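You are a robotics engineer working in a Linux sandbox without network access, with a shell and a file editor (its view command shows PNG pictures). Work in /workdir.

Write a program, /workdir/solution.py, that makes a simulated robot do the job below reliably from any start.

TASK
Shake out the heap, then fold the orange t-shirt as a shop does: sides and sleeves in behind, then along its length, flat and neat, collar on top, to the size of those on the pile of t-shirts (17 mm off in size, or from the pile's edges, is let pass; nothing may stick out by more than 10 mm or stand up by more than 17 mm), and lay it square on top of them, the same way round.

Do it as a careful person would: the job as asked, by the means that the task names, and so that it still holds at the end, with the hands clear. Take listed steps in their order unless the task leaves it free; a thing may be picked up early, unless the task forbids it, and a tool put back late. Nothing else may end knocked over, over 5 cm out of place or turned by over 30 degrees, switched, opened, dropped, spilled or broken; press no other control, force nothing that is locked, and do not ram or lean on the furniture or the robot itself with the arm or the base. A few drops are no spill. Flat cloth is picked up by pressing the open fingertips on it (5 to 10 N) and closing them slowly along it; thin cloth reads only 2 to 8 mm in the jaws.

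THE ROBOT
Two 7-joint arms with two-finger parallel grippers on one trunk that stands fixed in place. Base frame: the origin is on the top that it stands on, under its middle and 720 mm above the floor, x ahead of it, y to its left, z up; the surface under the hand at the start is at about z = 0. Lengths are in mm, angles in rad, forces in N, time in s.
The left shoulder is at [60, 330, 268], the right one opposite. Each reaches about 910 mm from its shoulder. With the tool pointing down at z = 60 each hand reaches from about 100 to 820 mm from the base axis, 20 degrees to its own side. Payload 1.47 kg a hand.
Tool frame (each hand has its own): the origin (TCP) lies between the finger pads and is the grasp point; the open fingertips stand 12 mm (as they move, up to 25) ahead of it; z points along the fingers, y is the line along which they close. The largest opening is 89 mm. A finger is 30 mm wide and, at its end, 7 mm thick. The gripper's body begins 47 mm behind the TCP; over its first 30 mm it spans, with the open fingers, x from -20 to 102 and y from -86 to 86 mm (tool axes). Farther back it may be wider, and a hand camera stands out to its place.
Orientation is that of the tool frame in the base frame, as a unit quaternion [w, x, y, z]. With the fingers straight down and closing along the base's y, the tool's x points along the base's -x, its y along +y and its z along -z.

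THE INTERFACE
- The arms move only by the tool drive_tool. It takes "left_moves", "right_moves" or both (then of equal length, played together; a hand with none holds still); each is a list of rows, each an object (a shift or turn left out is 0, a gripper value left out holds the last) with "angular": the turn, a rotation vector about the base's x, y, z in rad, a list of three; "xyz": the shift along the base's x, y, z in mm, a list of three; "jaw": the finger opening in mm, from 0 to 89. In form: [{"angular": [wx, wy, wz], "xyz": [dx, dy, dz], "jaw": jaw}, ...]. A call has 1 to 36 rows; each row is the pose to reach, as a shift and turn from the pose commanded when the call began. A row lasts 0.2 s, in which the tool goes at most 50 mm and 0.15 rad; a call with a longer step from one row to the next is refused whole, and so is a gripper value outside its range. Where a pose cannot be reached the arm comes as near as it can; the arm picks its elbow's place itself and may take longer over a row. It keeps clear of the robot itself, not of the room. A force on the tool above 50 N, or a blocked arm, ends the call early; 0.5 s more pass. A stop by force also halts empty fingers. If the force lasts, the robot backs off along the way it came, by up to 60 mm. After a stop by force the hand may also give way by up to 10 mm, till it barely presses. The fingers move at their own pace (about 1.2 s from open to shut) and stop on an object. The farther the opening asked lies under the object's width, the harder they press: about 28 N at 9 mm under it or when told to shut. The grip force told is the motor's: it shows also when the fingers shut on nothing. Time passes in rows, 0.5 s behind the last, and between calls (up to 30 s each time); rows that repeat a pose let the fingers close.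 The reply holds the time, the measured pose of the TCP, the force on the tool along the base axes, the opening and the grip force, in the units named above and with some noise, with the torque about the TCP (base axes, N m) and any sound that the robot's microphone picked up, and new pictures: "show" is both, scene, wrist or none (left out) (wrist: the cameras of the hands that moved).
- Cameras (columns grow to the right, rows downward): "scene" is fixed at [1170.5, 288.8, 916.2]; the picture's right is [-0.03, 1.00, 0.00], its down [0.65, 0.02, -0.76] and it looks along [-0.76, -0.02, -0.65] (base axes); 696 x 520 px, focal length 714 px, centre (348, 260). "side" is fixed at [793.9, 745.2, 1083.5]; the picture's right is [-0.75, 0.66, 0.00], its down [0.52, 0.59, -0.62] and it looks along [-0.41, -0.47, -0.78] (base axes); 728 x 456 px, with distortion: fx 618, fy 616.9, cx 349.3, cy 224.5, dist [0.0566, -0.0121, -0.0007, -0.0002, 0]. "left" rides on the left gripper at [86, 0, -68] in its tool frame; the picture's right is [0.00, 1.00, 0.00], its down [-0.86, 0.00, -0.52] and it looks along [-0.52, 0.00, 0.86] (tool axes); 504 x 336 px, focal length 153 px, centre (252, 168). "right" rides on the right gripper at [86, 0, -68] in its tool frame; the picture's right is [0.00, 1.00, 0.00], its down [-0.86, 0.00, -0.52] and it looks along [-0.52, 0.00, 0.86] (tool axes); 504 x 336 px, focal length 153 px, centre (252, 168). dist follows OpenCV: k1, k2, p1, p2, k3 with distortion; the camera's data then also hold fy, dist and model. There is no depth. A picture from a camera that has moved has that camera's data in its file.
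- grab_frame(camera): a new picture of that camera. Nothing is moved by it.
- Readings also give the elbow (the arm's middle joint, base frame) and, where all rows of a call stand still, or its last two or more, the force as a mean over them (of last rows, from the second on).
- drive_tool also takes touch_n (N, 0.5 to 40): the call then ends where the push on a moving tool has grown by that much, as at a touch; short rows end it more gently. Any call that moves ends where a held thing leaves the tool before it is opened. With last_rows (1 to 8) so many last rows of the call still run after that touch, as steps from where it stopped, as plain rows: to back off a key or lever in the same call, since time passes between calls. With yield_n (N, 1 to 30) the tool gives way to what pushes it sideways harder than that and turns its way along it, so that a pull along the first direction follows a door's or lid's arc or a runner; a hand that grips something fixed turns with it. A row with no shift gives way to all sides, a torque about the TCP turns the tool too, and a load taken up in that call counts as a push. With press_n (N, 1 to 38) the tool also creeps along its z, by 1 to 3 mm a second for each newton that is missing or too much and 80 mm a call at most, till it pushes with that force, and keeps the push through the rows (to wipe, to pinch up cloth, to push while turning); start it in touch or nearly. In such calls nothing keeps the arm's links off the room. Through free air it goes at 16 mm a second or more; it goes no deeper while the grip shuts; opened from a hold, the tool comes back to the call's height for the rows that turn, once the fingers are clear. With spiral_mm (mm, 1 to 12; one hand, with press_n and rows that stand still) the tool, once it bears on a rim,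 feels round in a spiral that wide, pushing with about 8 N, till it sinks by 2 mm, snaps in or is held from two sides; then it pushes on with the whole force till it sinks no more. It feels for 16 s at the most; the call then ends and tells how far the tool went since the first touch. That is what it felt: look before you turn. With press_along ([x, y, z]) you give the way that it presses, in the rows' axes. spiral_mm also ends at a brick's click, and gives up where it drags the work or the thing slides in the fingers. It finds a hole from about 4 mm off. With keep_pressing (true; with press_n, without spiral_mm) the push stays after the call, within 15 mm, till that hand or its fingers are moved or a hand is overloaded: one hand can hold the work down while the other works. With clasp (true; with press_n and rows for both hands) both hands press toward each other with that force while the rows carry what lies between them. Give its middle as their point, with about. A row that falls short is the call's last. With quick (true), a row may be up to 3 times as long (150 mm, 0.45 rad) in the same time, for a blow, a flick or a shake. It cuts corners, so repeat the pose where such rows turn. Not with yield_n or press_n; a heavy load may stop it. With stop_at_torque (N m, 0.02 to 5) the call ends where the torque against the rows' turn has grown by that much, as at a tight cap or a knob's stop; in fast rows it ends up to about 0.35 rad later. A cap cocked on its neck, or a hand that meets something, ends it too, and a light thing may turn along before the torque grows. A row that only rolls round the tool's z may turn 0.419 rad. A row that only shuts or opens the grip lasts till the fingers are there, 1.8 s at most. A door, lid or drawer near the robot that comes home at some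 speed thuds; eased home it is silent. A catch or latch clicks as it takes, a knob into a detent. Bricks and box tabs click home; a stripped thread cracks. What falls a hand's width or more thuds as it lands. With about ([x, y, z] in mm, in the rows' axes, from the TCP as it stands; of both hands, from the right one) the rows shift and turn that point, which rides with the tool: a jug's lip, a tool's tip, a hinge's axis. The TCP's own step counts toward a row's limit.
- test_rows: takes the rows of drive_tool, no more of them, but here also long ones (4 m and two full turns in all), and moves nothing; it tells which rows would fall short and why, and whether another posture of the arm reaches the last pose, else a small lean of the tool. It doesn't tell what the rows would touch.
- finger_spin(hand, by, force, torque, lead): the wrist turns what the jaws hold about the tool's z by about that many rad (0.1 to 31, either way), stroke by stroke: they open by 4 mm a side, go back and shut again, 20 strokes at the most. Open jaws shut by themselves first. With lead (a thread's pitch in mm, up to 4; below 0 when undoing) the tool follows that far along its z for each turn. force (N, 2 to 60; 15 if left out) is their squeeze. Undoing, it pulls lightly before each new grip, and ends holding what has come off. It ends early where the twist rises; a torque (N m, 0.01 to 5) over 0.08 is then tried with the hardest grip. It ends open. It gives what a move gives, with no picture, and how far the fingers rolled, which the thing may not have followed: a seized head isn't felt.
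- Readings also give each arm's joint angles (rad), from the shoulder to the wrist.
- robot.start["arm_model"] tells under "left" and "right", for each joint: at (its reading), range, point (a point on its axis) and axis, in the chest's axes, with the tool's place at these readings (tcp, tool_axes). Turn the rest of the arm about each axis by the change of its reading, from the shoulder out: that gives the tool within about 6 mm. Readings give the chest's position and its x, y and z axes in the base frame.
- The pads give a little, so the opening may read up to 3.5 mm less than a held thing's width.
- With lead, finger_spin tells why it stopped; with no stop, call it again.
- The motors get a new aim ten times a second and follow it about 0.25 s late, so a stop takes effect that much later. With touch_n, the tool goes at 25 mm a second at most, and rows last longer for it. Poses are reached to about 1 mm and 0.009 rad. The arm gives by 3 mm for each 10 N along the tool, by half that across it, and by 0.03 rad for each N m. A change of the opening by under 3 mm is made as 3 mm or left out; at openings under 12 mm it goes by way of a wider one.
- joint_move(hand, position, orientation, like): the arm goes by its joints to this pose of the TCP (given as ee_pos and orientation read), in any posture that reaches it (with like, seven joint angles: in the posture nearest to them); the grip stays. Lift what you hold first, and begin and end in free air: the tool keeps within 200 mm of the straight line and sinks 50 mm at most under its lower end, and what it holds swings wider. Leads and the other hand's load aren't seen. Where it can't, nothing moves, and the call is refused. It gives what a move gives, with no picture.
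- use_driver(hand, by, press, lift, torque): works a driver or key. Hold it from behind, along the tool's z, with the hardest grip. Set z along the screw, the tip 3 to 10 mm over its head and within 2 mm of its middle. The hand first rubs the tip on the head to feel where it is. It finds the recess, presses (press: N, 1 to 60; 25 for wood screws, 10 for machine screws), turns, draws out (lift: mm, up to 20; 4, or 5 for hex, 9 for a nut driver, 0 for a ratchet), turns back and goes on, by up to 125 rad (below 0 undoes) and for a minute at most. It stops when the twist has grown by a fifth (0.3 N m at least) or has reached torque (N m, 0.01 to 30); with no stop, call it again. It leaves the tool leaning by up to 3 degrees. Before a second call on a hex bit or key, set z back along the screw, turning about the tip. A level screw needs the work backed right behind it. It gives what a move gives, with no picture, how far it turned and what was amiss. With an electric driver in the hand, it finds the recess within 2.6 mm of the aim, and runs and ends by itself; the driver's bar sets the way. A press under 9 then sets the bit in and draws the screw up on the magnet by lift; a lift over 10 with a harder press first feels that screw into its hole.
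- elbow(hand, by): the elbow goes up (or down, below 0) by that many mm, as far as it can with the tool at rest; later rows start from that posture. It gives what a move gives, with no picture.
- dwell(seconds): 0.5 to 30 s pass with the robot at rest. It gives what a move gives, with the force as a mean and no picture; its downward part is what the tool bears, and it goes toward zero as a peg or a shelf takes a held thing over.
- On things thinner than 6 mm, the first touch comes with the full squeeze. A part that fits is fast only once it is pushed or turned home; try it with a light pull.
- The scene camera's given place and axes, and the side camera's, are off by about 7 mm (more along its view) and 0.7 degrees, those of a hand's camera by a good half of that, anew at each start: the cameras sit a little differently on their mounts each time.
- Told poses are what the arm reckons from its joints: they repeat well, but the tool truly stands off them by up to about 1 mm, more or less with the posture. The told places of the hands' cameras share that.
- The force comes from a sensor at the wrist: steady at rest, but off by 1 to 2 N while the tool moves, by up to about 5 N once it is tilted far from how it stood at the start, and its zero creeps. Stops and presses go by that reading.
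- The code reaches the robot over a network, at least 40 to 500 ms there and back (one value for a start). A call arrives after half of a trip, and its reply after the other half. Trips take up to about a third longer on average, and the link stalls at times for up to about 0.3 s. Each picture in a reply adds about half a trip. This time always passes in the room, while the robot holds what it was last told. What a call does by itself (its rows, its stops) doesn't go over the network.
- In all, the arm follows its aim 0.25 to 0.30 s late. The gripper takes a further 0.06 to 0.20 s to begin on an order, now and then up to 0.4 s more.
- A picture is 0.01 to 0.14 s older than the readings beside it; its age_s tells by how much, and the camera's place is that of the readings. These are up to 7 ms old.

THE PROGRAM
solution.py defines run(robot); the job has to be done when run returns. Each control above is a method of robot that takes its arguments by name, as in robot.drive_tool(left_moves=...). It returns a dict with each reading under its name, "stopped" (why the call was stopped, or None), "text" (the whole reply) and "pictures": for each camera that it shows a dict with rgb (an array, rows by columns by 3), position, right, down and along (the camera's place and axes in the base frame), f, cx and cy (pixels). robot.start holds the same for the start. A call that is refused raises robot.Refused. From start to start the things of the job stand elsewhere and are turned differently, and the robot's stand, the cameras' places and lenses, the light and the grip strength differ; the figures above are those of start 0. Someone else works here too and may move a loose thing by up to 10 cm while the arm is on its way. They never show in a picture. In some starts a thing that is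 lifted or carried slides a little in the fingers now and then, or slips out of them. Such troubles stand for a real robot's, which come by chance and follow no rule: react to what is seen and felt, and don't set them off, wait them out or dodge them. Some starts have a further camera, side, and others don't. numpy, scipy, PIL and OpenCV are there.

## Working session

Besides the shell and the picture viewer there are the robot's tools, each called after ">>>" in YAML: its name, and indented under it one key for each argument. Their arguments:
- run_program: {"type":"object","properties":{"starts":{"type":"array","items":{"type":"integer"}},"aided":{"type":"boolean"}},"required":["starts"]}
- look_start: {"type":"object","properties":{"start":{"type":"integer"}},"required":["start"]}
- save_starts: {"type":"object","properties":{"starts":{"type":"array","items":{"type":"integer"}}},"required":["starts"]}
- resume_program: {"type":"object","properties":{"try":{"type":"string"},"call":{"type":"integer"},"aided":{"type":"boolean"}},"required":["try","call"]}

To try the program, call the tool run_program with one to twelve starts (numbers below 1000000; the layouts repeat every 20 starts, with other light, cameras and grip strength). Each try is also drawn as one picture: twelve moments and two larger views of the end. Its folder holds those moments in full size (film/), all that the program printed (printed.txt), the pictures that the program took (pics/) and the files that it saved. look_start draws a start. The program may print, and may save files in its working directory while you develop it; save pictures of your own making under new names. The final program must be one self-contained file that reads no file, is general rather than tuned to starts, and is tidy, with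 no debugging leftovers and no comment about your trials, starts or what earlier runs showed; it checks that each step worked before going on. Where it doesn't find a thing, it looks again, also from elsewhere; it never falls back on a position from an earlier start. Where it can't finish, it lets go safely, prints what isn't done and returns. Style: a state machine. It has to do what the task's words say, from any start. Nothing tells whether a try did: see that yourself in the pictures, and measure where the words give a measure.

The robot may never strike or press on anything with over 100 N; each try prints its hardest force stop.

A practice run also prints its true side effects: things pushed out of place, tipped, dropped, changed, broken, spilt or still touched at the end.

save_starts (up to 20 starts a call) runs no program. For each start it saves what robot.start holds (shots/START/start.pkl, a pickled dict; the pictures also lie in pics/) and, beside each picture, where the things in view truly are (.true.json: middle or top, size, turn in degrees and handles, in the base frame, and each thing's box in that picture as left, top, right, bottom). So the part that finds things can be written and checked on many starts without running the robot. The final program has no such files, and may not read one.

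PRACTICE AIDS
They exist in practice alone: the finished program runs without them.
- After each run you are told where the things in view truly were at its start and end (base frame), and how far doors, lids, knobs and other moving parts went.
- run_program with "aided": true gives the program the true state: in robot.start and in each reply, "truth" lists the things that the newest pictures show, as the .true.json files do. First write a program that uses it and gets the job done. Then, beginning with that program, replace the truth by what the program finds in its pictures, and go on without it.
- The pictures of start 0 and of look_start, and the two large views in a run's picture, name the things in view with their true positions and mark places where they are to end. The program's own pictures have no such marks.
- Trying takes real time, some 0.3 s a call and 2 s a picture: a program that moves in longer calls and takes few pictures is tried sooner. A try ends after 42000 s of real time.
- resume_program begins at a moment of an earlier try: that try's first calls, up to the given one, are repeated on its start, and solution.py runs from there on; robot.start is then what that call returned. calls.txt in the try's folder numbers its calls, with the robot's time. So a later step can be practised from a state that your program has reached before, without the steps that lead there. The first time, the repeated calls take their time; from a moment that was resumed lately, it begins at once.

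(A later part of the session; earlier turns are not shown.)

```bash
cd /workdir && cat src/a_head.py src/b_arm.py
```

```text
"""Shakes out the orange t-shirt, folds it as a shop does and lays it on the pile.

Lengths are in mm, angles in rad, forces in N, all in the robot's base frame.
"""
import itertools
from contextlib import suppress
from dataclasses import dataclass, replace

import cv2
import numpy as np
from scipy import ndimage
from scipy.optimize import least_squares
from scipy.spatial.transform import Rotation

HANDS = ("left", "right")
UP = np.array([0.0, 0.0, 1.0])


class Setback(Exception):
    """A step did not work out; the state machine looks again and carries on from what it sees."""


class Moved(Setback):
    """Something no longer lies where it was seen."""


class DeadEnd(Setback):
    """A step has been tried as often as makes sense."""


# ---------------------------------------------------------------- plane geometry

def unit(v):
    v = np.asarray(v, float)
    return v / np.maximum(np.linalg.norm(v, axis=-1, keepdims=True), 1e-9)


def heading(v):
    v = np.asarray(v, float)
    return np.arctan2(v[..., 1], v[..., 0])


def direction(angle):
    return np.stack([np.cos(angle), np.sin(angle)], -1)


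def left_of(v):
    v = np.asarray(v, float)
    return np.stack([-v[..., 1], v[..., 0]], -1)


def wrap(angle, period=2 * np.pi):
    return (angle + period / 2) % period - period / 2


def length(v):
    return np.linalg.norm(v, axis=-1)


def at_height(xy, z):
    xy = np.asarray(xy, float)[..., :2]
    return np.concatenate([xy, np.broadcast_to(z, xy.shape[:-1])[..., None]], -1)


@dataclass
class Frame:
    """A place on the table with a forward direction; local points are (ahead, to the left)."""
    origin: np.ndarray
    angle: float

    @property
    def ahead(self):
        return direction(self.angle)

    @property
    def left(self):
        return left_of(self.ahead)

    def world(self, local):
        local = np.asarray(local, float)
        return self.origin + local[..., :1] * self.ahead + local[..., 1:2] * self.left

    def local(self, points):
        offset = np.asarray(points, float)[..., :2] - self.origin
        return np.stack([offset @ self.ahead, offset @ self.left], -1)


@dataclass
class Box(Frame):
    """A rectangle about its origin, up to a height."""
    size: np.ndarray = None
    top: float = 0.0

    def distance(self, points):
        """Signed distance in the plane from the outline, below 0 inside."""
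        over = np.abs(self.local(points)) - self.size / 2
        return length(np.maximum(over, 0)) + np.minimum(over.max(-1), 0)

    def corners(self):
        return self.world(np.array([[1, 1], [1, -1], [-1, -1], [-1, 1]]) * self.size / 2)


# ---------------------------------------------------------------- the arms' shape and reach

# (link, from, to, radius) with all joints at zero; from the shoulder, y toward the robot's middle
LINK_CAPSULES = [
    (0, (0, 0, -225), (0, 0, -110), 72), (1, (0, 0, -60), (0, 0, -60), 62), (1, (0, -12, 0), (0, 30, 0), 62),
    (2, (0, 76, 0), (0, 70, 95), 60), (2, (0, 30, 130), (0, 0, 190), 60),
    (3, (10, 0, 245), (52, 0, 293), 45),
    (4, (52, -62, 293), (-15, -55, 365), 40), (4, (-25, -15, 410), (-25, 0, 460), 42),
    (5, (-25, -20, 500), (-25, -58, 545), 38), (5, (-25, -68, 590), (-25, -66, 635), 38),
    (6, (-25, 0, 635), (-60, 0, 630), 44), (6, (-101, 0, 622), (-101, 0, 735), 45)]
# (centre in the tool frame, radius), with the fingers half open
HAND_BALLS = [((0, 22, -85), 42), ((0, -22, -85), 42), ((-26, 0, -92), 28), ((48, 0, -100), 26), ((81, 0, -76), 26),
              ((0, 46, -45), 24), ((0, -46, -45), 24), ((0, 16, 6), 17), ((0, -16, 6), 17)]
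POST_BALLS = ([((0, 0, 15), 46)] + [((x, 0, 60), 38) for x in (18, -30, -85)]
              + [((-48, 0, z), 26) for z in range(100, 900, 40)])
# the back of a finger, at its tip and higher up: corners in the tool frame, with the jaws shut
FINGER_BACK = np.array([(x, y, z) for x in (-15, 15) for y, z in ((7, 25), (16, -15))], float)
JOINT_MM = 200.0     # what a radian of room at a joint's limit counts as, in mm of clearance


def rotation_vectors(matrices):
    return Rotation.from_matrix(matrices.reshape(-1, 3, 3)).as_rotvec().reshape(matrices.shape[:-1])


def rotation_matrices(vectors):
    return Rotation.from_rotvec(vectors.reshape(-1, 3)).as_matrix().reshape(vectors.shape + (3,))


def ball_gap(centres, radii, others, other_radii):
    """The smallest gap between two sets of balls; leading axes are broadcast."""
    a, b = centres.astype(np.float32), others.astype(np.float32)
    a = np.concatenate([-2 * a, np.einsum("...i,...i", a, a)[..., None] + 1, np.ones_like(a[..., :1])], -1)
    b = np.concatenate([b, np.ones_like(b[..., :1]), np.einsum("...i,...i", b, b)[..., None]], -1)
    gaps = np.sqrt(a @ np.ascontiguousarray(np.swapaxes(b, -1, -2)))
    gaps -= (radii[:, None] + other_radii).astype(np.float32)
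    return gaps.reshape(gaps.shape[:-2] + (-1,)).min(-1).astype(float)


class Arm:
    """Kinematics of one arm for many postures at once."""

    def __init__(self, start, hand):
        model, chest = start["arm_model"][hand], np.array(start["chest position"], float)
        axes = np.array(start["chest axes"], float)
        self.limits = np.array(model["range"], float)
        self._set(np.array(model["point"]) @ axes + chest, np.array(model["axis"]) @ axes,
                  np.array(model["tcp"]) @ axes + chest, (np.array(model["tool_axes"]) @ axes).T)
        turns, shifts = self._links(-np.array([model["at"]], float))
        self._set(*(part[0] for part in self._geometry(turns, shifts)))
        self.shoulder = self.points[0]
        inward = np.array([1, -np.sign(self.shoulder[1]), 1])
        balls = []
        for link, a, b, radius in LINK_CAPSULES:
            count = int(np.ceil(length(np.subtract(b, a)) / (1.3 * radius))) + 1
            balls += [(link, self.shoulder + p * inward, radius) for p in np.linspace(a, b, count)]
        balls += [(7, self.tcp + self.tool @ centre, radius) for centre, radius in HAND_BALLS]
        self.ball_link, self.ball_centre, self.radii = (np.array(part) for part in zip(*balls))
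        self.is_finger = np.arange(len(balls)) >= len(balls) - 2

    def _set(self, points, axes, tcp, tool):
        self.points, self.axes, self.tcp = points, unit(axes), tcp
        self.tool = Rotation.from_matrix(tool).as_matrix()
        self.cross = np.cross(np.eye(3)[None], self.axes[:, None])

    def _links(self, q):
        turns, shifts = np.empty((len(q), 8, 3, 3)), np.zeros((len(q), 8, 3))
        turns[:, 0] = np.eye(3)
        own = (np.eye(3) + np.sin(q)[..., None, None] * self.cross
               + (1 - np.cos(q))[..., None, None] * (self.cross @ self.cross))
        for i in range(7):
            turns[:, i + 1] = turns[:, i] @ own[:, i]
            shifts[:, i + 1] = shifts[:, i] + (turns[:, i] - turns[:, i + 1]) @ self.points[i]
        return turns, shifts

    def _geometry(self, turns, shifts):
        points = np.einsum("nkij,kj->nki", turns[:, :7], self.points) + shifts[:, :7]
        axes = np.einsum("nkij,kj->nki", turns[:, :7], self.axes)
        return points, axes, turns[:, 7] @ self.tcp + shifts[:, 7], turns[:, 7] @ self.tool

    def pose(self, q):
        return self._geometry(*self._links(q))[2:]

    def balls(self, q):
        turns, shifts = self._links(q.reshape(-1, 7))
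        centres = np.concatenate([self.ball_centre[self.ball_link == link] @ np.swapaxes(turns[:, link], 1, 2)
                                  + shifts[:, link, None] for link in range(8)], 1)
        return centres.reshape(q.shape[:-1] + centres.shape[1:])

    def step(self, q, position, turn, rounds=3):
        """The postures that the controller reaches from q, and by how many mm they miss."""
        for i in range(rounds + 1):
            points, axes, tcp, tool = self._geometry(*self._links(q))
            miss = turn @ np.swapaxes(tool, 1, 2)
            error = np.concatenate([(position - tcp) / 1000, np.stack(
                [miss[:, 2, 1] - miss[:, 1, 2], miss[:, 0, 2] - miss[:, 2, 0], miss[:, 1, 0] - miss[:, 0, 1]], 1) / 2], 1)
            if i == rounds:
                return q, 1000 * length(error[:, :3]) + 150 * length(error[:, 3:])
            jacobian = np.concatenate([np.cross(axes, tcp[:, None] - points) / 1000, axes], 2)
            gram = np.swapaxes(jacobian, 1, 2) @ jacobian + 1e-4 * np.eye(6)
            change = (jacobian @ np.linalg.solve(gram, error[..., None]))[..., 0]
            q = q + change * np.minimum(1, 0.6 / np.maximum(np.abs(change).max(1, keepdims=True), 1e-9))

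    def posture(self, position, turn):
        """Elbow-up postures with the arm in one upright plane, and by how many mm they miss."""
        upper, fore, hand = np.diff([self.points[1], self.points[3], self.points[5], self.tcp], axis=0)[:, ::2]
        wrist = position - turn[:, :, 2] * hand[1] - self.shoulder
        azimuth = heading(wrist)
        lean = np.arctan2((turn[:, :2, 2] * direction(azimuth)).sum(1), -turn[:, 2, 2])
        out, up = length(wrist[:, :2]) + hand[0] * np.cos(lean), wrist[:, 2] + hand[0] * np.sin(lean)
        a, b = length(upper), length(fore)
        bend = np.arccos(np.clip((out ** 2 + up ** 2 - a * a - b * b) / (2 * a * b), -0.95, 0.99))
        q = np.zeros((len(position), 7))
        q[:, 0] = azimuth * self.axes[0, 2]
        q[:, 1] = np.arctan2(out, up) - np.arctan2(b * np.sin(bend), a + b * np.cos(bend)) - np.arctan2(*upper)
        q[:, 3] = bend + np.arctan2(*upper) - np.arctan2(*fore)
        q[:, 5] = np.pi - lean - q[:, 1] - q[:, 3]
        roll = np.swapaxes(self.pose(q)[1], 1, 2) @ turn
        q[:, 6] = heading(roll[:, :2, 0]) * (self.axes[6] @ self.tool[:, 2])
        return self.step(q, position, turn, 4)

    def follow(self, positions, turns):
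        """The postures along paths (paths by steps by ...), and by how many mm they miss."""
        reached = [self.posture(positions[:, 0], turns[:, 0])]
        for i in range(1, positions.shape[1]):
            q, miss = self.step(reached[-1][0], positions[:, i], turns[:, i])
            far = miss > 0.3
            if far.any():
                q[far], miss[far] = self.step(q[far], positions[far, i], turns[far, i])
            reached.append((q, miss))
        return (np.stack(part, 1) for part in zip(*reached))

    def joint_room(self, q):
        """Room to the joints' limits and to the stretched elbow, in mm of clearance."""
        room = np.minimum(q - self.limits[:, 0], self.limits[:, 1] - q).min(-1)
        return JOINT_MM * np.minimum(room, q[..., 3] - 0.6)

    def self_gap(self, balls):
        near, far = self.ball_link <= 2, self.ball_link >= 6
        return ball_gap(balls[..., near, :], self.radii[near], balls[..., far, :], self.radii[far])
```

```bash
cd /workdir && cat src/c_plan.py
```

```text
# ---------------------------------------------------------------- planning of hand paths
# A track is an array of keys, each [x, y of the fingertips, height of their lowest corner, heading of the closing
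# line, lean of the fingers along that line and across it, 1 where the hand may lean any way, opening of the jaws].

TIP = 25.0               # from the TCP to the half-shut fingertips
FINGER_WIDTH, FINGER_THICKNESS = 30.0, 7.0
MOST_PITCH = 0.55
FURNITURE_TOP = 325.0    # the arms stay above this wherever the floor is not seen beside the table
SAFE = 0.0               # margins are in mm beyond the clearance that is asked for
COMFORT, AMPLE = 14.0, 25.0
TIGHTEST = -8.0          # the least margin with which a path is still taken; the balls are then just apart
CROSSING = 30.0          # how far the right hand may be to the left of the left one at no cost
# how far a hand may be turned, leant and pitched away from its track, to gain room
TAKING_PLAY, CARRYING_PLAY, DROPPING_PLAY = (0.5, 0.0, 0.5), (0.7, 0.8, 0.6), (0.5, 0.35, 0.5)


def other_hand(hand):
    return HANDS[1 - HANDS.index(hand)]


def worth(margin):
    """Clearance is worth having up to a point, and lacking it costs dearly."""
    return np.where(margin < SAFE, 3 * margin - 10 - 100 * (margin < TIGHTEST), 0.6 * np.minimum(margin, AMPLE))


def key(xy, z, closing, lean=0.0, pitch=0.0, free=0.0, opening=0.0):
    xy = np.asarray(xy, float)
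    return np.stack(np.broadcast_arrays(xy[..., 0], xy[..., 1], z, closing, lean, pitch, free, opening), -1).astype(float)


def track(*keys):
    return np.stack(np.broadcast_arrays(*keys), -2)


def raised(keys, by):
    return keys + by * np.eye(8)[2]


def opened(keys, opening):
    return keys + (opening - keys[..., 7:]) * np.eye(8)[7]


def turned(keys, by):
    """The same fingertip path and lean with the hand turned about the upright."""
    by = np.asarray(by)[..., None]
    keys = keys + by * np.eye(8)[3]
    keys[..., 4:6] = keys[..., 4:6] * np.cos(by) - left_of(keys[..., 4:6]) * np.sin(by)
    return keys


def subdivide(keys, counts):
    parts = [keys[..., i, None, :] + (keys[..., i + 1, None, :] - keys[..., i, None, :])
             * (np.arange(1, n + 1) / n)[:, None] for i, n in enumerate(counts) if n]
    return np.concatenate([keys[..., :1, :]] + parts, -2)


def steps_between(keys, mm=80.0, rad=0.35):
    """Into how many steps each leg is cut for checking; legs that hardly move are left out."""
    change = np.diff(keys, axis=-2)
    need = np.maximum(length(change[..., :3]) / mm, length(change[..., 3:6]) / rad)
    return np.ceil(need.max(tuple(range(need.ndim - 1))) - 0.15).astype(int)


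def corner_drop(turns, opening):
    """How far the lowest corner of the fingertips lies under their middle."""
    return np.abs(turns[..., 2, 0]) * FINGER_WIDTH / 2 + np.abs(turns[..., 2, 1]) * (opening / 2 + FINGER_THICKNESS)


def tool_poses(arm, keys):
    """TCP positions and orientations for keys, leaning as far as the arm's reach asks for."""
    offset = keys[..., :2] - arm.shoulder[:2]
    radial, closing = unit(offset), direction(keys[..., 3])
    across = left_of(closing)
    wished = keys[..., 4:5] * closing + keys[..., 5:6] * across
    leans = np.linspace(-0.9, 1.2, 43)
    out = length(offset)[..., None] - 272 * np.sin(leans) - 76 * np.cos(leans)
    up = keys[..., 2:3] + 272 * np.cos(leans) - 76 * np.sin(leans) - arm.shoulder[2]
    span = np.hypot(out, up)
    extra = leans - (wished * radial).sum(-1, keepdims=True)
    strain = np.maximum(np.maximum(span - 615, 195 - span), np.maximum(130 - out, 0)) + 25 * np.abs(extra)
    weight = np.exp(strain.min(-1, keepdims=True) - strain)
    need = (weight * extra).sum(-1) / weight.sum(-1)
    share = (radial * across).sum(-1)
    pitch = np.clip(need * share / np.maximum(share ** 2, 0.3), -MOST_PITCH - keys[..., 5], MOST_PITCH - keys[..., 5])
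    free = keys[..., 6:7]
    lean = wished + (1 - free) * pitch[..., None] * across + free * need[..., None] * radial
    upright = np.stack([at_height(across, 0), at_height(closing, 0), np.broadcast_to(-UP, keys[..., :3].shape)], -1)
    turns = rotation_matrices(at_height(-left_of(lean), 0)) @ upright
    return keys[..., :3] - TIP * turns[..., 2] + corner_drop(turns, keys[..., 7])[..., None] * UP, turns


def leaning_apart(tracks):
    """Hands that work close together point at each other a little, which keeps the wrists apart."""
    tracks = [t.copy() for t in tracks]
    for own, other in itertools.permutations(tracks, 2):
        toward = other[..., :2] - own[..., :2]
        lean = np.clip((200 - length(toward)) / 300, 0, 0.25)
        own[..., 5] += lean * (unit(toward) * left_of(direction(own[..., 3]))).sum(-1)
    return tracks


@dataclass
class Plan:
    """The track of each hand that works, and the postures in which both arms begin."""
    keys: dict
    starts: dict
    margin: float
    cost: float

    @property
    def score(self):
        return worth(self.margin) - self.cost

    @property
    def lack(self):
        """How far the score falls short of a comfortable plan's."""
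        return np.clip(3 - self.score, 0, 100)

    @property
    def promise(self):
        """The score to be hoped for once the hands have been leant out of the way."""
        return min(self.margin, AMPLE) / 2 + 2 * min(self.margin + 50, 0) - self.cost


class Planner:
    """Rates paths by their clearance from the room, the pile and the robot itself."""

    def __init__(self, start):
        self.arms = {hand: Arm(start, hand) for hand in HANDS}
        self.post = np.array([c for c, _ in POST_BALLS], float), np.array([r for _, r in POST_BALLS], float)
        self.room = None
        self.pile = None
        self.chance, self.doubt = np.random.default_rng(0), 0.0    # doubt blurs the costs, so that a retry goes another way
        self.rests = {hand: self._rest_postures(hand) for hand in HANDS}

    def clearance(self, hand, q):
        """The margins of each posture, one for each kind of obstacle, and the arm's balls."""
        arm = self.arms[hand]
        balls = arm.balls(q)
        moving = arm.ball_link >= 2
        centres, radii, finger = balls[..., moving, :], arm.radii[moving], arm.is_finger[moving]
        bottom = centres[..., 2] - radii
        gaps = [arm.joint_room(q) - 6, arm.self_gap(balls) - 25, ball_gap(centres, radii, *self.post) - 12,
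                np.where(finger, np.inf, 2 * bottom - 4).min(-1)]
        if self.room is not None:
            beside, above = self.room.furniture_distance(centres), centres[..., 2] - FURNITURE_TOP
            gap = np.hypot(np.maximum(beside, 0), np.maximum(above, 0)) + np.minimum(np.maximum(beside, above), 0)
            gaps.append((gap - radii - np.where(arm.ball_link[moving] > 2, 10, 14)).min(-1))
        if self.pile is not None:
            gap = np.maximum(self.pile.distance(centres) - radii, bottom - self.pile.top)
            gaps.append(np.where(finger, np.inf, 2 * gap - 4).min(-1))
        return np.stack(gaps, -1), balls

    def between_arms(self, balls):
        return ball_gap(balls["left"], self.arms["left"].radii, balls["right"], self.arms["right"].radii) - 10

    def rate(self, hand, keys, counts):
        """Margins (by path, step and kind), first postures and balls for a batch of one hand's tracks."""
        steps = subdivide(keys, counts)
        positions, turns = tool_poses(self.arms[hand], steps)
        postures, miss = self.arms[hand].follow(positions, turns)
        margins, balls = self.clearance(hand, postures)
        more = np.stack([AMPLE + 5 - 10 * miss, self.finger_margin(positions, turns, steps[..., 7])], -1)
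        return np.concatenate([margins, more], -1), postures[:, 0], balls

    def finger_margin(self, positions, turns, openings):
        """Fingers may come very near the pile, so it is their corners that count."""
        if self.pile is None:
            return np.full(openings.shape, np.inf)
        back = FINGER_BACK + openings[..., None, None] * [0, 0.5, 0]
        corners = positions[..., None, :] + np.concatenate([back, back * [1, -1, 1]], -2) @ np.swapaxes(turns, -1, -2)
        return 3 * np.maximum(self.pile.distance(corners), corners[..., 2] - self.pile.top).min(-1) + 8

    def options(self, tracks, turns=(0.0, np.pi), orders=None):
        """All plans for each of a batch of jobs; tracks holds one or two arrays (jobs by keys by 8).

        The hands may swap tracks, and each may be turned by any of turns.
        """
        tracks, jobs = leaning_apart(tracks), len(tracks[0])
        counts = steps_between(np.array(tracks))
        variants = [np.concatenate([turned(t, turn) for turn in turns]) for t in tracks]
        found = [[] for _ in range(jobs)]
        for hands in orders or itertools.permutations(HANDS, len(tracks)):
            rated = {hand: (keys, *self.rate(hand, keys, counts)) for hand, keys in zip(hands, variants)}
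            for choice in itertools.product(range(len(turns)), repeat=len(hands)):
                keys, margins, starts, balls = ({hand: rated[hand][part][c * jobs:(c + 1) * jobs] for hand, c in zip(hands, choice)}
                                                for part in range(4))
                cost = sum(0.5 * np.abs(starts[hand][:, 6]) + 12 * abs(wrap(turns[c], np.pi)) for hand, c in zip(hands, choice))
                cost = cost + self.doubt * self.chance.random(jobs)
                if len(hands) == 2:
                    gap = self.between_arms(balls).min(-1)
                    cost += np.maximum((keys["right"] - keys["left"])[..., 1].max(-1) - CROSSING, 0)
                else:
                    idle = other_hand(hands[0])
                    gaps = self.between_arms({**balls, idle: self.arms[idle].balls(self.rests[idle])[:, None, None]}).min(-1)
                    rest = np.argmax(np.minimum(gaps, 2 * AMPLE), 0)
                    gap, starts[idle] = gaps[rest, np.arange(jobs)], self.rests[idle][rest]
                margin = np.min([gap] + [m.min((1, 2)) for m in margins.values()], 0)
                for job in range(jobs):
                    found[job].append(Plan({hand: k[job] for hand, k in keys.items()},
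                                           {hand: q[job] for hand, q in starts.items()}, margin[job], cost[job]))
        return found

    def promises(self, tracks, **freedom):
        """For each of a batch of jobs, what its best plan promises."""
        return np.array([max(plan.promise for plan in plans) for first in range(0, len(tracks[0]), 18)
                         for plans in self.options([t[first:first + 18] for t in tracks], **freedom)])

    def ease(self, plan, scatter):
        """Turns and leans the hands, key by key, as little as gives their tracks room; the search begins with this scatter."""
        hands, keys = list(plan.keys), np.array(list(plan.keys.values()))
        last = keys.shape[1] - 7
        phase = np.clip(np.arange(keys.shape[1]) - 3, 0, last)
        spread = np.array([TAKING_PLAY] + [CARRYING_PLAY] * (last - 1) + [DROPPING_PLAY])
        counts = steps_between(keys)
        counts[3:-3] = np.maximum(counts[3:-3], 3)
        resting = {hand: self.arms[hand].balls(q) for hand, q in plan.starts.items()}

        def try_out(xs):
            change = (np.tanh(xs).reshape(len(xs), len(hands), -1, 3) * spread)[:, :, phase]
            eased = turned(keys, change[..., 0])
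            eased[..., 4:6] += change[..., 1:]
            rated = [self.rate(hand, eased[:, i], counts) for i, hand in enumerate(hands)]
            gaps = self.between_arms({**resting, **{hand: r[2] for hand, r in zip(hands, rated)}})
            margins = np.concatenate([gaps] + [r[0].reshape(len(xs), -1) for r in rated], 1)
            lack = np.maximum(COMFORT - margins, 0)
            return np.concatenate([lack * (1 + np.minimum(lack, 30) / 10), 6 * xs], 1), eased

        def slopes(x):
            misses = try_out(x + 0.05 * np.eye(len(x) + 1, len(x)))[0]
            return (misses[:-1] - misses[-1]).T / 0.05

        x = self.chance.normal(0, scatter, len(hands) * spread.size)
        x = least_squares(lambda x: try_out(x[None])[0][0], x, slopes, max_nfev=12, ftol=0.02).x
        return self.checked(replace(plan, keys=dict(zip(hands, try_out(x[None])[1][0])), cost=plan.cost + np.tanh(x) @ np.tanh(x)))

    def checked(self, plan):
        """The plan with its margin found in small steps."""
        counts = steps_between(np.array(list(plan.keys.values())), 30.0, 0.13)
        balls, starts, margins = {hand: self.arms[hand].balls(q) for hand, q in plan.starts.items()}, dict(plan.starts), []
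        for hand, keys in plan.keys.items():
            own, (starts[hand],), balls[hand] = self.rate(hand, keys[None], counts)
            margins.append(own.min())
        return Plan(plan.keys, starts, min(self.between_arms(balls).min(), *margins), plan.cost)

    def best_plan(self, jobs, costs=0.0, tries=14, **freedom):
        """The best plan for any of several jobs, each a list of tracks; and that job's number.
        The most promising plans are eased, and beyond the first few only as long as none is safe."""
        options = self.options([np.array(role) for role in zip(*jobs)], **freedom)
        plans, numbers = zip(*[(replace(plan, cost=plan.cost + cost), number)
                               for number, cost in enumerate(np.broadcast_to(costs, len(jobs))) for plan in options[number]])
        scores, hopes, ceilings = np.transpose([(plan.score, plan.promise, worth(COMFORT) - plan.cost - 6) for plan in plans])
        best, scatters = (self.checked(plans[scores.argmax()]), numbers[scores.argmax()]), np.zeros(len(plans))
        for done in range(tries):
            i = np.argmax(np.where(ceilings > best[0].score, hopes, -np.inf))
            if ceilings[i] <= best[0].score or (done >= 4 and best[0].margin >= SAFE):
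                break
            best = max(best, (self.ease(plans[i], scatters[i]), numbers[i]), key=lambda entry: entry[0].score)
            hopes[np.equal(numbers, numbers[i])] -= 5
            hopes[i], scatters[i] = 2 * min(hopes[i], 0) - 100, 0.4
        return best

    def best_of_many(self, jobs, costs, tries=14, **freedom):
        """The same for so many jobs that only the most promising ones are looked into."""
        few = np.argsort(costs - self.promises([np.array(role) for role in zip(*jobs)], **freedom))[:8]
        plan, number = self.best_plan([jobs[i] for i in few], costs[few], tries, **freedom)
        return plan, few[number]

    def foot_distance(self, points):
        """How far points on the table are from where the robot stands on it."""
        feet = [(arm.shoulder[:2], 66) for arm in self.arms.values()] + [(np.array([5.0, 0.0]), 50)]
        return np.min([length(points - centre) - radius for centre, radius in feet], 0)

    def posture(self, hand, keys):
        return self.arms[hand].posture(*tool_poses(self.arms[hand], keys))[0]

    def lookout(self, hand, radius=380, inward=0.2, z=440, turn=0.3, pitch=0.4):
        """A high pose from which the hand's camera overlooks the table."""
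        shoulder = self.arms[hand].shoulder[:2]
        side = -np.sign(shoulder[1])
        return key(shoulder + radius * direction(side * inward), z, side * (inward + turn) - np.pi / 2, pitch=pitch, free=1)

    def _rest_postures(self, hand):
        return self.posture(hand, np.array([self.lookout(hand), self.lookout(hand, 380, -0.45, 450, 0.9, 0.3),
                                            self.lookout(hand, 270, -0.1, 560, 0.3, 0.2), self.lookout(hand, 420, -1.1, 480, 0.9, 0.3)]))

    def _straight_margins(self, hand, starts, ends, other):
        """The margins of moves by the joints, while the other arm stands in the posture other."""
        postures, idle = np.linspace(starts, ends, 14, axis=1), other_hand(hand)
        margins, balls = self.clearance(hand, postures)
        heights = self.arms[hand].pose(postures.reshape(-1, 7))[0][:, 2].reshape(len(postures), -1)
        margins = np.minimum(margins.min(-1), self.between_arms({hand: balls, idle: self.arms[idle].balls(other)}))
        return np.minimum(margins.min(1), heights.min(1) - np.minimum(heights[:, [0, -1]].min(1), 170) + 35), margins[:, 0]

    def _way(self, hand, start, end, other, bends):
        """The margin and the postures of one arm's way: straight, or by the best of so many bends."""
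        (margin,), (first,) = self._straight_margins(hand, start[None], end[None], other)
        way = [end]
        if bends and margin < AMPLE / 2:
            vias = start + (end - start) * self.chance.random((bends, 7)) + self.chance.normal(0, 0.25, (bends, 7))
            margins = np.minimum(self._straight_margins(hand, np.tile(start, (bends, 1)), vias, other)[0],
                                 self._straight_margins(hand, vias, np.tile(end, (bends, 1)), other)[0])
            margins[self.arms[hand].pose(vias)[0][:, 2] < 150] = -np.inf
            if margins.max() > margin + 3:
                margin, way = margins.max(), [vias[margins.argmax()], end]
        return margin - min(first, 0), way

    def route(self, now, goals):
        """Legs (hand, posture) that take the arms, one at a time, to their goals; and the route's margin."""
        known, best = {}, (-np.inf, None, None)
        for bends, detours in itertools.product((0, 40), sorted(itertools.product(range(5), repeat=2), key=np.count_nonzero)):
            for first, then in itertools.product(itertools.permutations(HANDS), repeat=2):
                steps = [(hand, self.rests[hand][i - 1]) for hand, i in zip(first, detours) if i]
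                state, legs, margin = dict(now), [], AMPLE
                for hand, end in steps + [(hand, goals[hand]) for hand in then]:
                    if np.abs(end - state[hand]).max() > 0.03:
                        name = hand, bends, np.array([state["left"], state["right"], end]).tobytes()
                        known[name] = known.get(name) or self._way(hand, state[hand], end, state[other_hand(hand)], bends)
                        margin, state[hand] = min(margin, known[name][0]), end
                        legs += [(hand, posture) for posture in known[name][1]]
                best = max(best, (worth(margin) - 4 * len(legs), margin, legs), key=lambda route: route[0])
            if best[1] > (SAFE if bends else AMPLE / 2):
                break
        return best[2], best[1]
```

```bash
cd /workdir && cat src/e_move.py src/f_shape.py
```

```text
# ---------------------------------------------------------------- moving

FAST, STEADY, SLOW = 48.0, 32.0, 16.0     # mm in a row
WIDE = 89.0
PRESS = 7.0
HOVER = 130.0
CAMERA_PLACE = np.array([86.0, 0.0, -68.0])                          # of a hand's camera, in the tool frame
CAMERA_AXES = np.array([[0, 1, 0], [-0.86, 0, -0.52], [-0.52, 0, 0.86]])    # its right, down and along


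class Hands:
    """The two hands: their readings, paths of rows, and travel through free air."""

    def __init__(self, robot, planner):
        self.robot, self.planner, self.reading = robot, planner, dict(robot.start)
        self.force_zero = {hand: np.zeros(3) for hand in HANDS}

    def joints(self, hand):
        return np.array(self.reading[hand + "_joint angles"], float)

    def width(self, hand):
        return float(self.reading[hand + "_width"])

    def force(self, hand):
        return np.array(self.reading[hand + "_wrist_force"], float) - self.force_zero[hand]

    def pose(self, hand):
        """The pose that the hand is told to hold: where it presses, a little below where it is."""
        w, x, y, z = self.reading[hand + "_orientation"]
        give = max(self.force(hand)[2] - 1.0, 0.0) / 2.2
        return np.array(self.reading[hand + "_ee_pos"], float) - give * UP, Rotation.from_quat([x, y, z, w]).as_matrix()

    def fingertips(self, hand):
        position, turn = self.pose(hand)
        return position + TIP * turn[:, 2] - corner_drop(turn, self.width(hand)) * UP

    def drive(self, rows, **options):
        """One call of rows; returns why it was stopped, if it was."""
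        try:
            reply = self.robot.drive_tool(**{hand + "_moves": moves for hand, moves in rows.items()}, **options)
        except self.robot.Refused as refusal:
            raise Setback(f"a move was refused ({refusal})")
        self.reading.update(reply)
        return reply["stopped"]

    def set_jaws(self, opening, hands=HANDS):
        hands = [hand for hand in hands if abs(self.width(hand) - opening) > 3.5]
        if hands:
            self.drive({hand: [{"jaw": float(opening)}] for hand in hands})

    def _leg(self, hand, start, end, count):
        """Poses from the key start, or from where the hand is, to the key end."""
        arm = self.planner.arms[hand]
        if start is not None:
            return tool_poses(arm, np.linspace(start, end, count + 1))
        (position, turn), (last_position, last_turn) = self.pose(hand), tool_poses(arm, end)
        shares = np.linspace(0, 1, count + 1)[:, None]
        return (position + shares * (last_position - position),
                rotation_matrices(shares * rotation_vectors(last_turn @ turn.T)) @ turn)

    def follow(self, keys, paces, **options):
        """Takes the hands through their keys, each at its pace; returns why it was stopped."""
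        rows, most_turn = {hand: [] for hand in keys}, 0.4 if options.get("quick") else 0.135
        for i, pace in enumerate(np.broadcast_to(paces, len(next(iter(keys.values()))))):
            for count in range(1, 200):
                legs = {hand: self._leg(hand, k[i - 1] if i else None, k[i], count) for hand, k in keys.items()}
                if all(length(np.diff(p, axis=0)).max() <= pace
                       and length(rotation_vectors(r[1:] @ np.swapaxes(r[:-1], 1, 2))).max() <= most_turn for p, r in legs.values()):
                    break
            for hand, (positions, turns) in legs.items():
                rows[hand] += [(position, turn, keys[hand][i, 7]) for position, turn in zip(positions[1:], turns[1:])]
        origins = {hand: self.pose(hand) for hand in keys}
        for first in range(0, len(rows[next(iter(keys))]), 36):
            call = {hand: [] for hand in keys}
            for hand, (origin, facing) in list(origins.items()):
                for position, turn, jaw in rows[hand][first:first + 36]:
                    call[hand].append({"xyz": (position - origin).tolist(), "jaw": float(jaw),
                                       "angular": rotation_vectors(turn @ facing.T).tolist()})
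                    origins[hand] = position, turn
            stopped = self.drive(call, **options)
            if stopped:
                return stopped
        return None

    def shake(self, swing, times, hands=HANDS):
        rows = [{"xyz": [float(v) for v in swing]}, {"xyz": [0.0, 0.0, 0.0]}] * times
        return self.drive({hand: rows for hand in hands}, quick=True)

    def press(self, hands):
        """Presses the open fingertips on the cloth."""
        for least in (4.5, 4.5, 4.5, 3.0, 2.5):
            light = [hand for hand in hands if not least < self.force(hand)[2] < 12]
            if not light:
                return
            self.drive({hand: [{}] * 3 for hand in light}, press_n=PRESS, press_along=[0.0, 0.0, -1.0])
        raise Setback("the fingertips find nothing to press on")

    def rise(self, height):
        """Takes hands that are lower than this straight up."""
        lifts = {hand: height - self.fingertips(hand)[2] for hand in HANDS if self.fingertips(hand)[2] < height - 15}
        if lifts:
            shares = np.linspace(0, 1, int(max(lifts.values()) / FAST) + 2)[1:]
            self.drive({hand: [{"xyz": [0.0, 0.0, float(lift * share)]} for share in shares] for hand, lift in lifts.items()})

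    def way_to(self, goals):
        return self.planner.route({hand: self.joints(hand) for hand in HANDS}, goals)

    def travel(self, goals):
        """Takes the empty hands through free air to these postures."""
        legs, margin = self.way_to(goals)
        if margin < TIGHTEST:
            raise Setback("the arms have no clear way")
        for hand, posture in legs:
            self._joint_move(hand, posture)
        self.force_zero = {hand: np.array(self.reading[hand + "_wrist_force"], float) for hand in HANDS}

    def _joint_move(self, hand, posture, splits=2):
        (position,), (turn,) = self.planner.arms[hand].pose(posture[None])
        x, y, z, w = Rotation.from_matrix(turn).as_quat()
        try:
            reply = self.robot.joint_move(hand=hand, position=position.tolist(), like=posture.tolist(),
                                          orientation=[float(v) for v in (w, x, y, z)])
        except self.robot.Refused as refusal:
            if not splits:
                raise Setback(f"the {hand} arm can't get there ({refusal})")
            self._joint_move(hand, (self.joints(hand) + posture) / 2, splits - 1)
            return self._joint_move(hand, posture, splits - 1)
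        self.reading.update(reply)
        if reply["stopped"] or length(self.pose(hand)[0] - position) > 15:
            raise Setback(f"the {hand} arm did not arrive ({reply['stopped']})")


class Eyes:
    """Takes pictures from suitable places and keeps what is known of the room."""

    def __init__(self, robot, hands, planner):
        self.robot, self.hands, self.planner = robot, hands, planner
        self.room = None

    def snap(self, hand):
        view = View(self.robot.grab_frame(camera=hand)["pictures"][hand])
        if self.room is not None:
            self.room.add(hand, view)
        return view

    def survey(self):
        """Looks all round from above; learns the room and returns the views."""
        self.hands.rise(400)
        self.hands.set_jaws(WIDE)
        views, self.room = [], None
        for turn, pitch in ((-1.4, 0.0), (1.3, 0.15), (-0.5, 0.55), (0.3, 0.4)):
            self.hands.travel({hand: self.planner.posture(hand, self.planner.lookout(hand, turn=turn, pitch=pitch)[None])[0]
                               for hand in HANDS})
            views += [(hand, self.snap(hand)) for hand in HANDS]
        self.room = self.planner.room = Room(views)
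        return [view for _, view in views[::-1]]

    def look(self, centre, size):
        """Views of a spot: first from straight above it, then from where the other hand waits."""
        height, back = np.clip(0.75 * size + 150, 300, 520), max(0.5 * size - 130, 0) + 25
        facings, pitches, backs = (part.ravel() for part in np.meshgrid(np.arange(8) * np.pi / 4, (0.55, 0.25), (back, back + 130)))
        keys = key(centre - backs[:, None] * direction(facings), height - 124, facings - np.pi / 2, pitch=pitches, free=1)
        rim = at_height(centre + (0.55 * size + 20) * direction(np.arange(12) * np.pi / 6), 0)

        def merit(plan):
            (hand,) = plan.keys
            (position,), (turn,) = self.planner.arms[hand].pose(plan.starts[hand][None])
            camera = position + turn @ CAMERA_PLACE
            right, down, along = CAMERA_AXES @ turn.T @ (rim - camera).T
            cut_off = np.max([np.abs(right) - 1.5 * along, -down - along, down - 0.3 * along], 0).clip(0).max()
            return (worth(plan.margin) - 0.5 * cut_off - 0.1 * length(camera[:2] - centre)
                    - 3 * np.abs(plan.starts[hand][[2, 4, 6]]).sum())

        plans = [plan for options in self.planner.options([keys[:, None]], turns=(0.0,)) for plan in options]
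        plan = self.reachable(sorted((plan for plan in plans if plan.margin >= TIGHTEST), key=merit, reverse=True)[:8])
        self.hands.travel(plan.starts)
        self.hands.set_jaws(WIDE)
        (hand,) = plan.keys
        return [self.snap(hand), self.snap(other_hand(hand))]

    def reachable(self, plans):
        for plan in plans:
            if self.hands.way_to(plan.starts)[1] >= TIGHTEST:
                return plan
        raise Setback("no hand gets above the spot to look at")

# ---------------------------------------------------------------- the shirt's shape

BODY_WIDTH, BODY_LENGTH = 318.0, 440.0
FOLDED_WIDTH = 184.0
SLEEVE_TIP = np.array([322.0, 205.0])
PRINT_STATION = 290.0    # from the hem to the middle of the print
SIDES = (1, -1)          # to the left and to the right of a frame


def sharp_corners(patch, arm=30.0, step=3.0):
    """The points at which the outline turns outward sharply."""
    ring = ndimage.gaussian_filter1d(patch.outline.astype(float), 1.5, axis=0, mode="wrap")
    along = np.concatenate([[0], np.cumsum(length(np.diff(ring, axis=0)))])
    ring = np.stack([np.interp(np.arange(0, along[-1], step), along, part) for part in ring.T], 1)
    count = int(arm / step)
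    turn = wrap(heading(np.roll(ring, -count, 0) - ring) - heading(ring - np.roll(ring, count, 0)))
    turn *= np.sign(turn.sum())
    return ring[(turn == ndimage.maximum_filter1d(turn, 2 * count + 1, mode="wrap")) & (turn > 0.6)]


def way_in(patch, tip):
    """The heading from a tip into the cloth."""
    near = patch.chart.points[patch.mask]
    return heading(near[length(near - tip) < 45].mean(0) - tip)


def farthest_tips(patch):
    hull = cv2.convexHull(patch.outline.astype(np.float32))[:, 0].astype(float)
    return np.array(max(itertools.combinations(hull, 2), key=lambda pair: length(pair[0] - pair[1])))


def tips_near(patch, points):
    """The tips that lie farthest apart near these two points."""
    outward = unit(points - points[::-1])
    return np.array([patch.outline[np.argmax(patch.outline @ out - 0.6 * length(patch.outline - point))]
                     for point, out in zip(points, outward)], float)


def grid(aheads, lefts):
    return np.stack(np.meshgrid(aheads, lefts), -1).reshape(-1, 2)


def find_hems(patch):
    """Straight edges as long as the hem with square corners, the likeliest first, as frames that point into the cloth."""
    found = []
    for a, b in itertools.permutations(sharp_corners(patch), 2):
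        half = length(b - a) / 2
        frame = Frame((a + b) / 2, heading(left_of(b - a)))
        across, along = np.linspace(12 - half, half - 12, 24), np.arange(10, 150, 10.0)
        edge = np.nan_to_num(patch.extent(frame, across, 0, -1), nan=50)
        offset, slope = fit_line(across, edge)
        if not 0.8 < 2 * half / BODY_WIDTH < 1.1 or abs(offset) > 30 or abs(slope) > 0.2:
            continue
        frame = Frame(frame.world([offset, 0]), frame.angle - np.arctan(slope))
        filled, before = (patch.covers(frame.world(grid(ahead, across))).mean() for ahead in (along + 4, [-16.0]))
        beside = [patch.covers(frame.world(grid(along, [side * (half + 18)]))).mean() for side in SIDES]
        crooked = np.percentile(np.abs(edge - offset - slope * across), 85) / 40 + abs(offset) / 100
        likeness = filled - before - crooked - 0.3 * min(beside) - 0.15 * max(beside) - abs(2 * half / BODY_WIDTH - 0.98)
        if likeness > 0.55:
            found.append((likeness, frame))
    return [frame for _, frame in sorted(found, key=lambda hem: -hem[0])]


def lies_face_up(patch, hem):
    """Whether the print shows at its place above the hem; on a yoke that lies folded over, it is nearer."""
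    reach = np.nanmedian(patch.extent(hem, np.linspace(-110, 110, 23), 0, 1))
    place = hem.world(grid(PRINT_STATION + np.arange(-55, -15, 2.0), np.arange(-60, 61, 2.0)))
    return reach > PRINT_STATION - 13 and patch.chart.read(patch.print_mask, place).mean() > 0.02


def end_points(patch, frame, lefts, sign):
    """The points of the outline at the frame's front (1) or back (-1) end at these distances to its left."""
    points = np.array([[np.median(patch.extent(frame, left + np.array([-8, 0, 8]), 0, sign)), left] for left in lefts])
    if not np.isfinite(points).all():
        raise Setback("the edge to be taken is not to be seen")
    return points


def hem_grips(patch, frame, inset=20.0):
    """Points on the hem, a finger's width from its left and right ends, in the frame."""
    ends = [np.nanmedian(patch.extent(frame, [22, 30, 38], 1, side)) - side * inset for side in SIDES]
    return end_points(patch, frame, ends, -1)


@dataclass
class Body(Frame):
    """The shirt lying lengthwise; the origin is the middle of the hem and ahead is toward the collar."""
    width: float = BODY_WIDTH
    reach: float = BODY_LENGTH


def with_ends(patch, frame, width):
    """The body along this frame's axis, from the hem to the points of the neck."""
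    back = np.nanmedian(patch.extent(frame, np.linspace(-75, 75, 15), 0, -1))
    front = np.nanpercentile(patch.extent(frame, np.linspace(-65, 65, 27), 0, 1), 90)
    if not np.isfinite(front - back):
        raise Setback("the shirt does not lie where it was laid")
    return Body(frame.world([back, 0]), frame.angle, width, front - back)


def neck_middle(patch, frame):
    """How far to the frame's left the outline looks most like the neck with the sloping shoulders beside it."""
    offsets, middles = np.arange(-120, 121, 3.0), np.arange(-45, 46, 3.0)
    top = np.nan_to_num(patch.extent(frame, np.arange(-165, 166, 3.0), 0, 1))
    shape = np.where(np.abs(offsets) < 50, 14 * (offsets / 50) ** 2 - 14, 0.5 * (50 - np.abs(offsets)))
    rest = np.lib.stride_tricks.sliding_window_view(top, len(offsets)) - shape
    slopes, levels = np.polyfit(offsets, rest.T, 1)
    misfit = np.abs(rest - levels[:, None] - slopes[:, None] * offsets).mean(1)
    return middles[np.argmin(misfit + 0.035 * np.abs(middles))]


def fit_body(patch, frame):
    """The open shirt; its axis runs from the middle of the hem to the middle of the neck."""
    across = np.linspace(-130, 130, 27)
    body = with_ends(patch, frame, BODY_WIDTH)
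    left, right = (np.median(np.nan_to_num(patch.extent(body, [25, 35, 45], 1, side))) for side in SIDES)
    hem = Frame(body.world([0, (left + right) / 2]), body.angle - fit_line(across, patch.extent(body, across, 0, -1))[1])
    return with_ends(patch, Frame(hem.origin, hem.angle + neck_middle(patch, hem) / BODY_LENGTH), left - right)


def fit_strip(patch, frame, sides):
    """The shirt with these sides folded in; its axis runs half the folded width from their edges."""
    stations, width, sides = np.linspace(30, 380, 26), FOLDED_WIDTH, np.array(sides)
    for _ in range(2):
        offsets, slopes = np.transpose([fit_line(stations, patch.extent(frame, stations, 1, side)) for side in sides])
        if len(sides) == 2:
            width = sides @ (offsets + slopes * stations.mean())
        frame = Frame(frame.world([0, np.mean(offsets - sides * width / 2)]), frame.angle + np.arctan(slopes.mean()))
    return with_ends(patch, frame, width)


def flap_grips(patch, body, side):
    """Where one side of the shirt still lies out: for the hem's corner and for the sleeve, if they do,
    the points at which it may be taken (in the body's frame) and what each choice costs."""
    stations = np.arange(0, body.reach + 30, 3.0)
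    out = ndimage.median_filter(np.nan_to_num(side * patch.extent(body, stations, 1, side)), 7, mode="nearest")
    upper = stations > 0.55 * body.reach
    tip = stations[upper & (out > out[upper].max() - 5)].mean()
    parts = []
    for choices, leeway in ((np.array([30, 50, 80]), 6), (tip + np.array([5, -12, 22, -28, 40, -44]), 13)):
        reach = np.interp(choices, stations, out)
        grips = [(np.array([station, side * far]), 0.6 * max(reach.max() - far - 10, 0) + ((station - choices[0]) / leeway) ** 2)
                 for station, far in zip(choices, reach) if far > FOLDED_WIDTH / 2 + 28]
        parts += [grips] if grips else []
    return parts


def body_lies_open(body, slack):
    return abs(body.width / BODY_WIDTH - 1) < 2 * slack and abs(body.reach / BODY_LENGTH - 1) < slack


def has_moved(patch, view):
    """Whether the view shows bare table where a thing was seen to lie."""
    bare = view.sample(view.table, view.project(at_height(patch.chart.points, patch.z))) > 0.5
    return patch.chart.opened(bare & patch.chart.shrunk(patch.mask, 9), 2).sum() * patch.chart.step ** 2 > 1200


def moved_along(frame, before, after):
    """Where a frame on the shirt has got to when the shirt has been shifted and turned as a whole."""
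    points = before.chart.points[before.mask][::37] - before.centre
    move = max((Frame(after.centre, turn) for turn in np.arange(-0.8, 0.8, 0.02)),
               key=lambda move: after.covers(move.world(points)).sum())
    return replace(frame, origin=move.world(frame.origin - before.centre), angle=frame.angle + move.angle)
```

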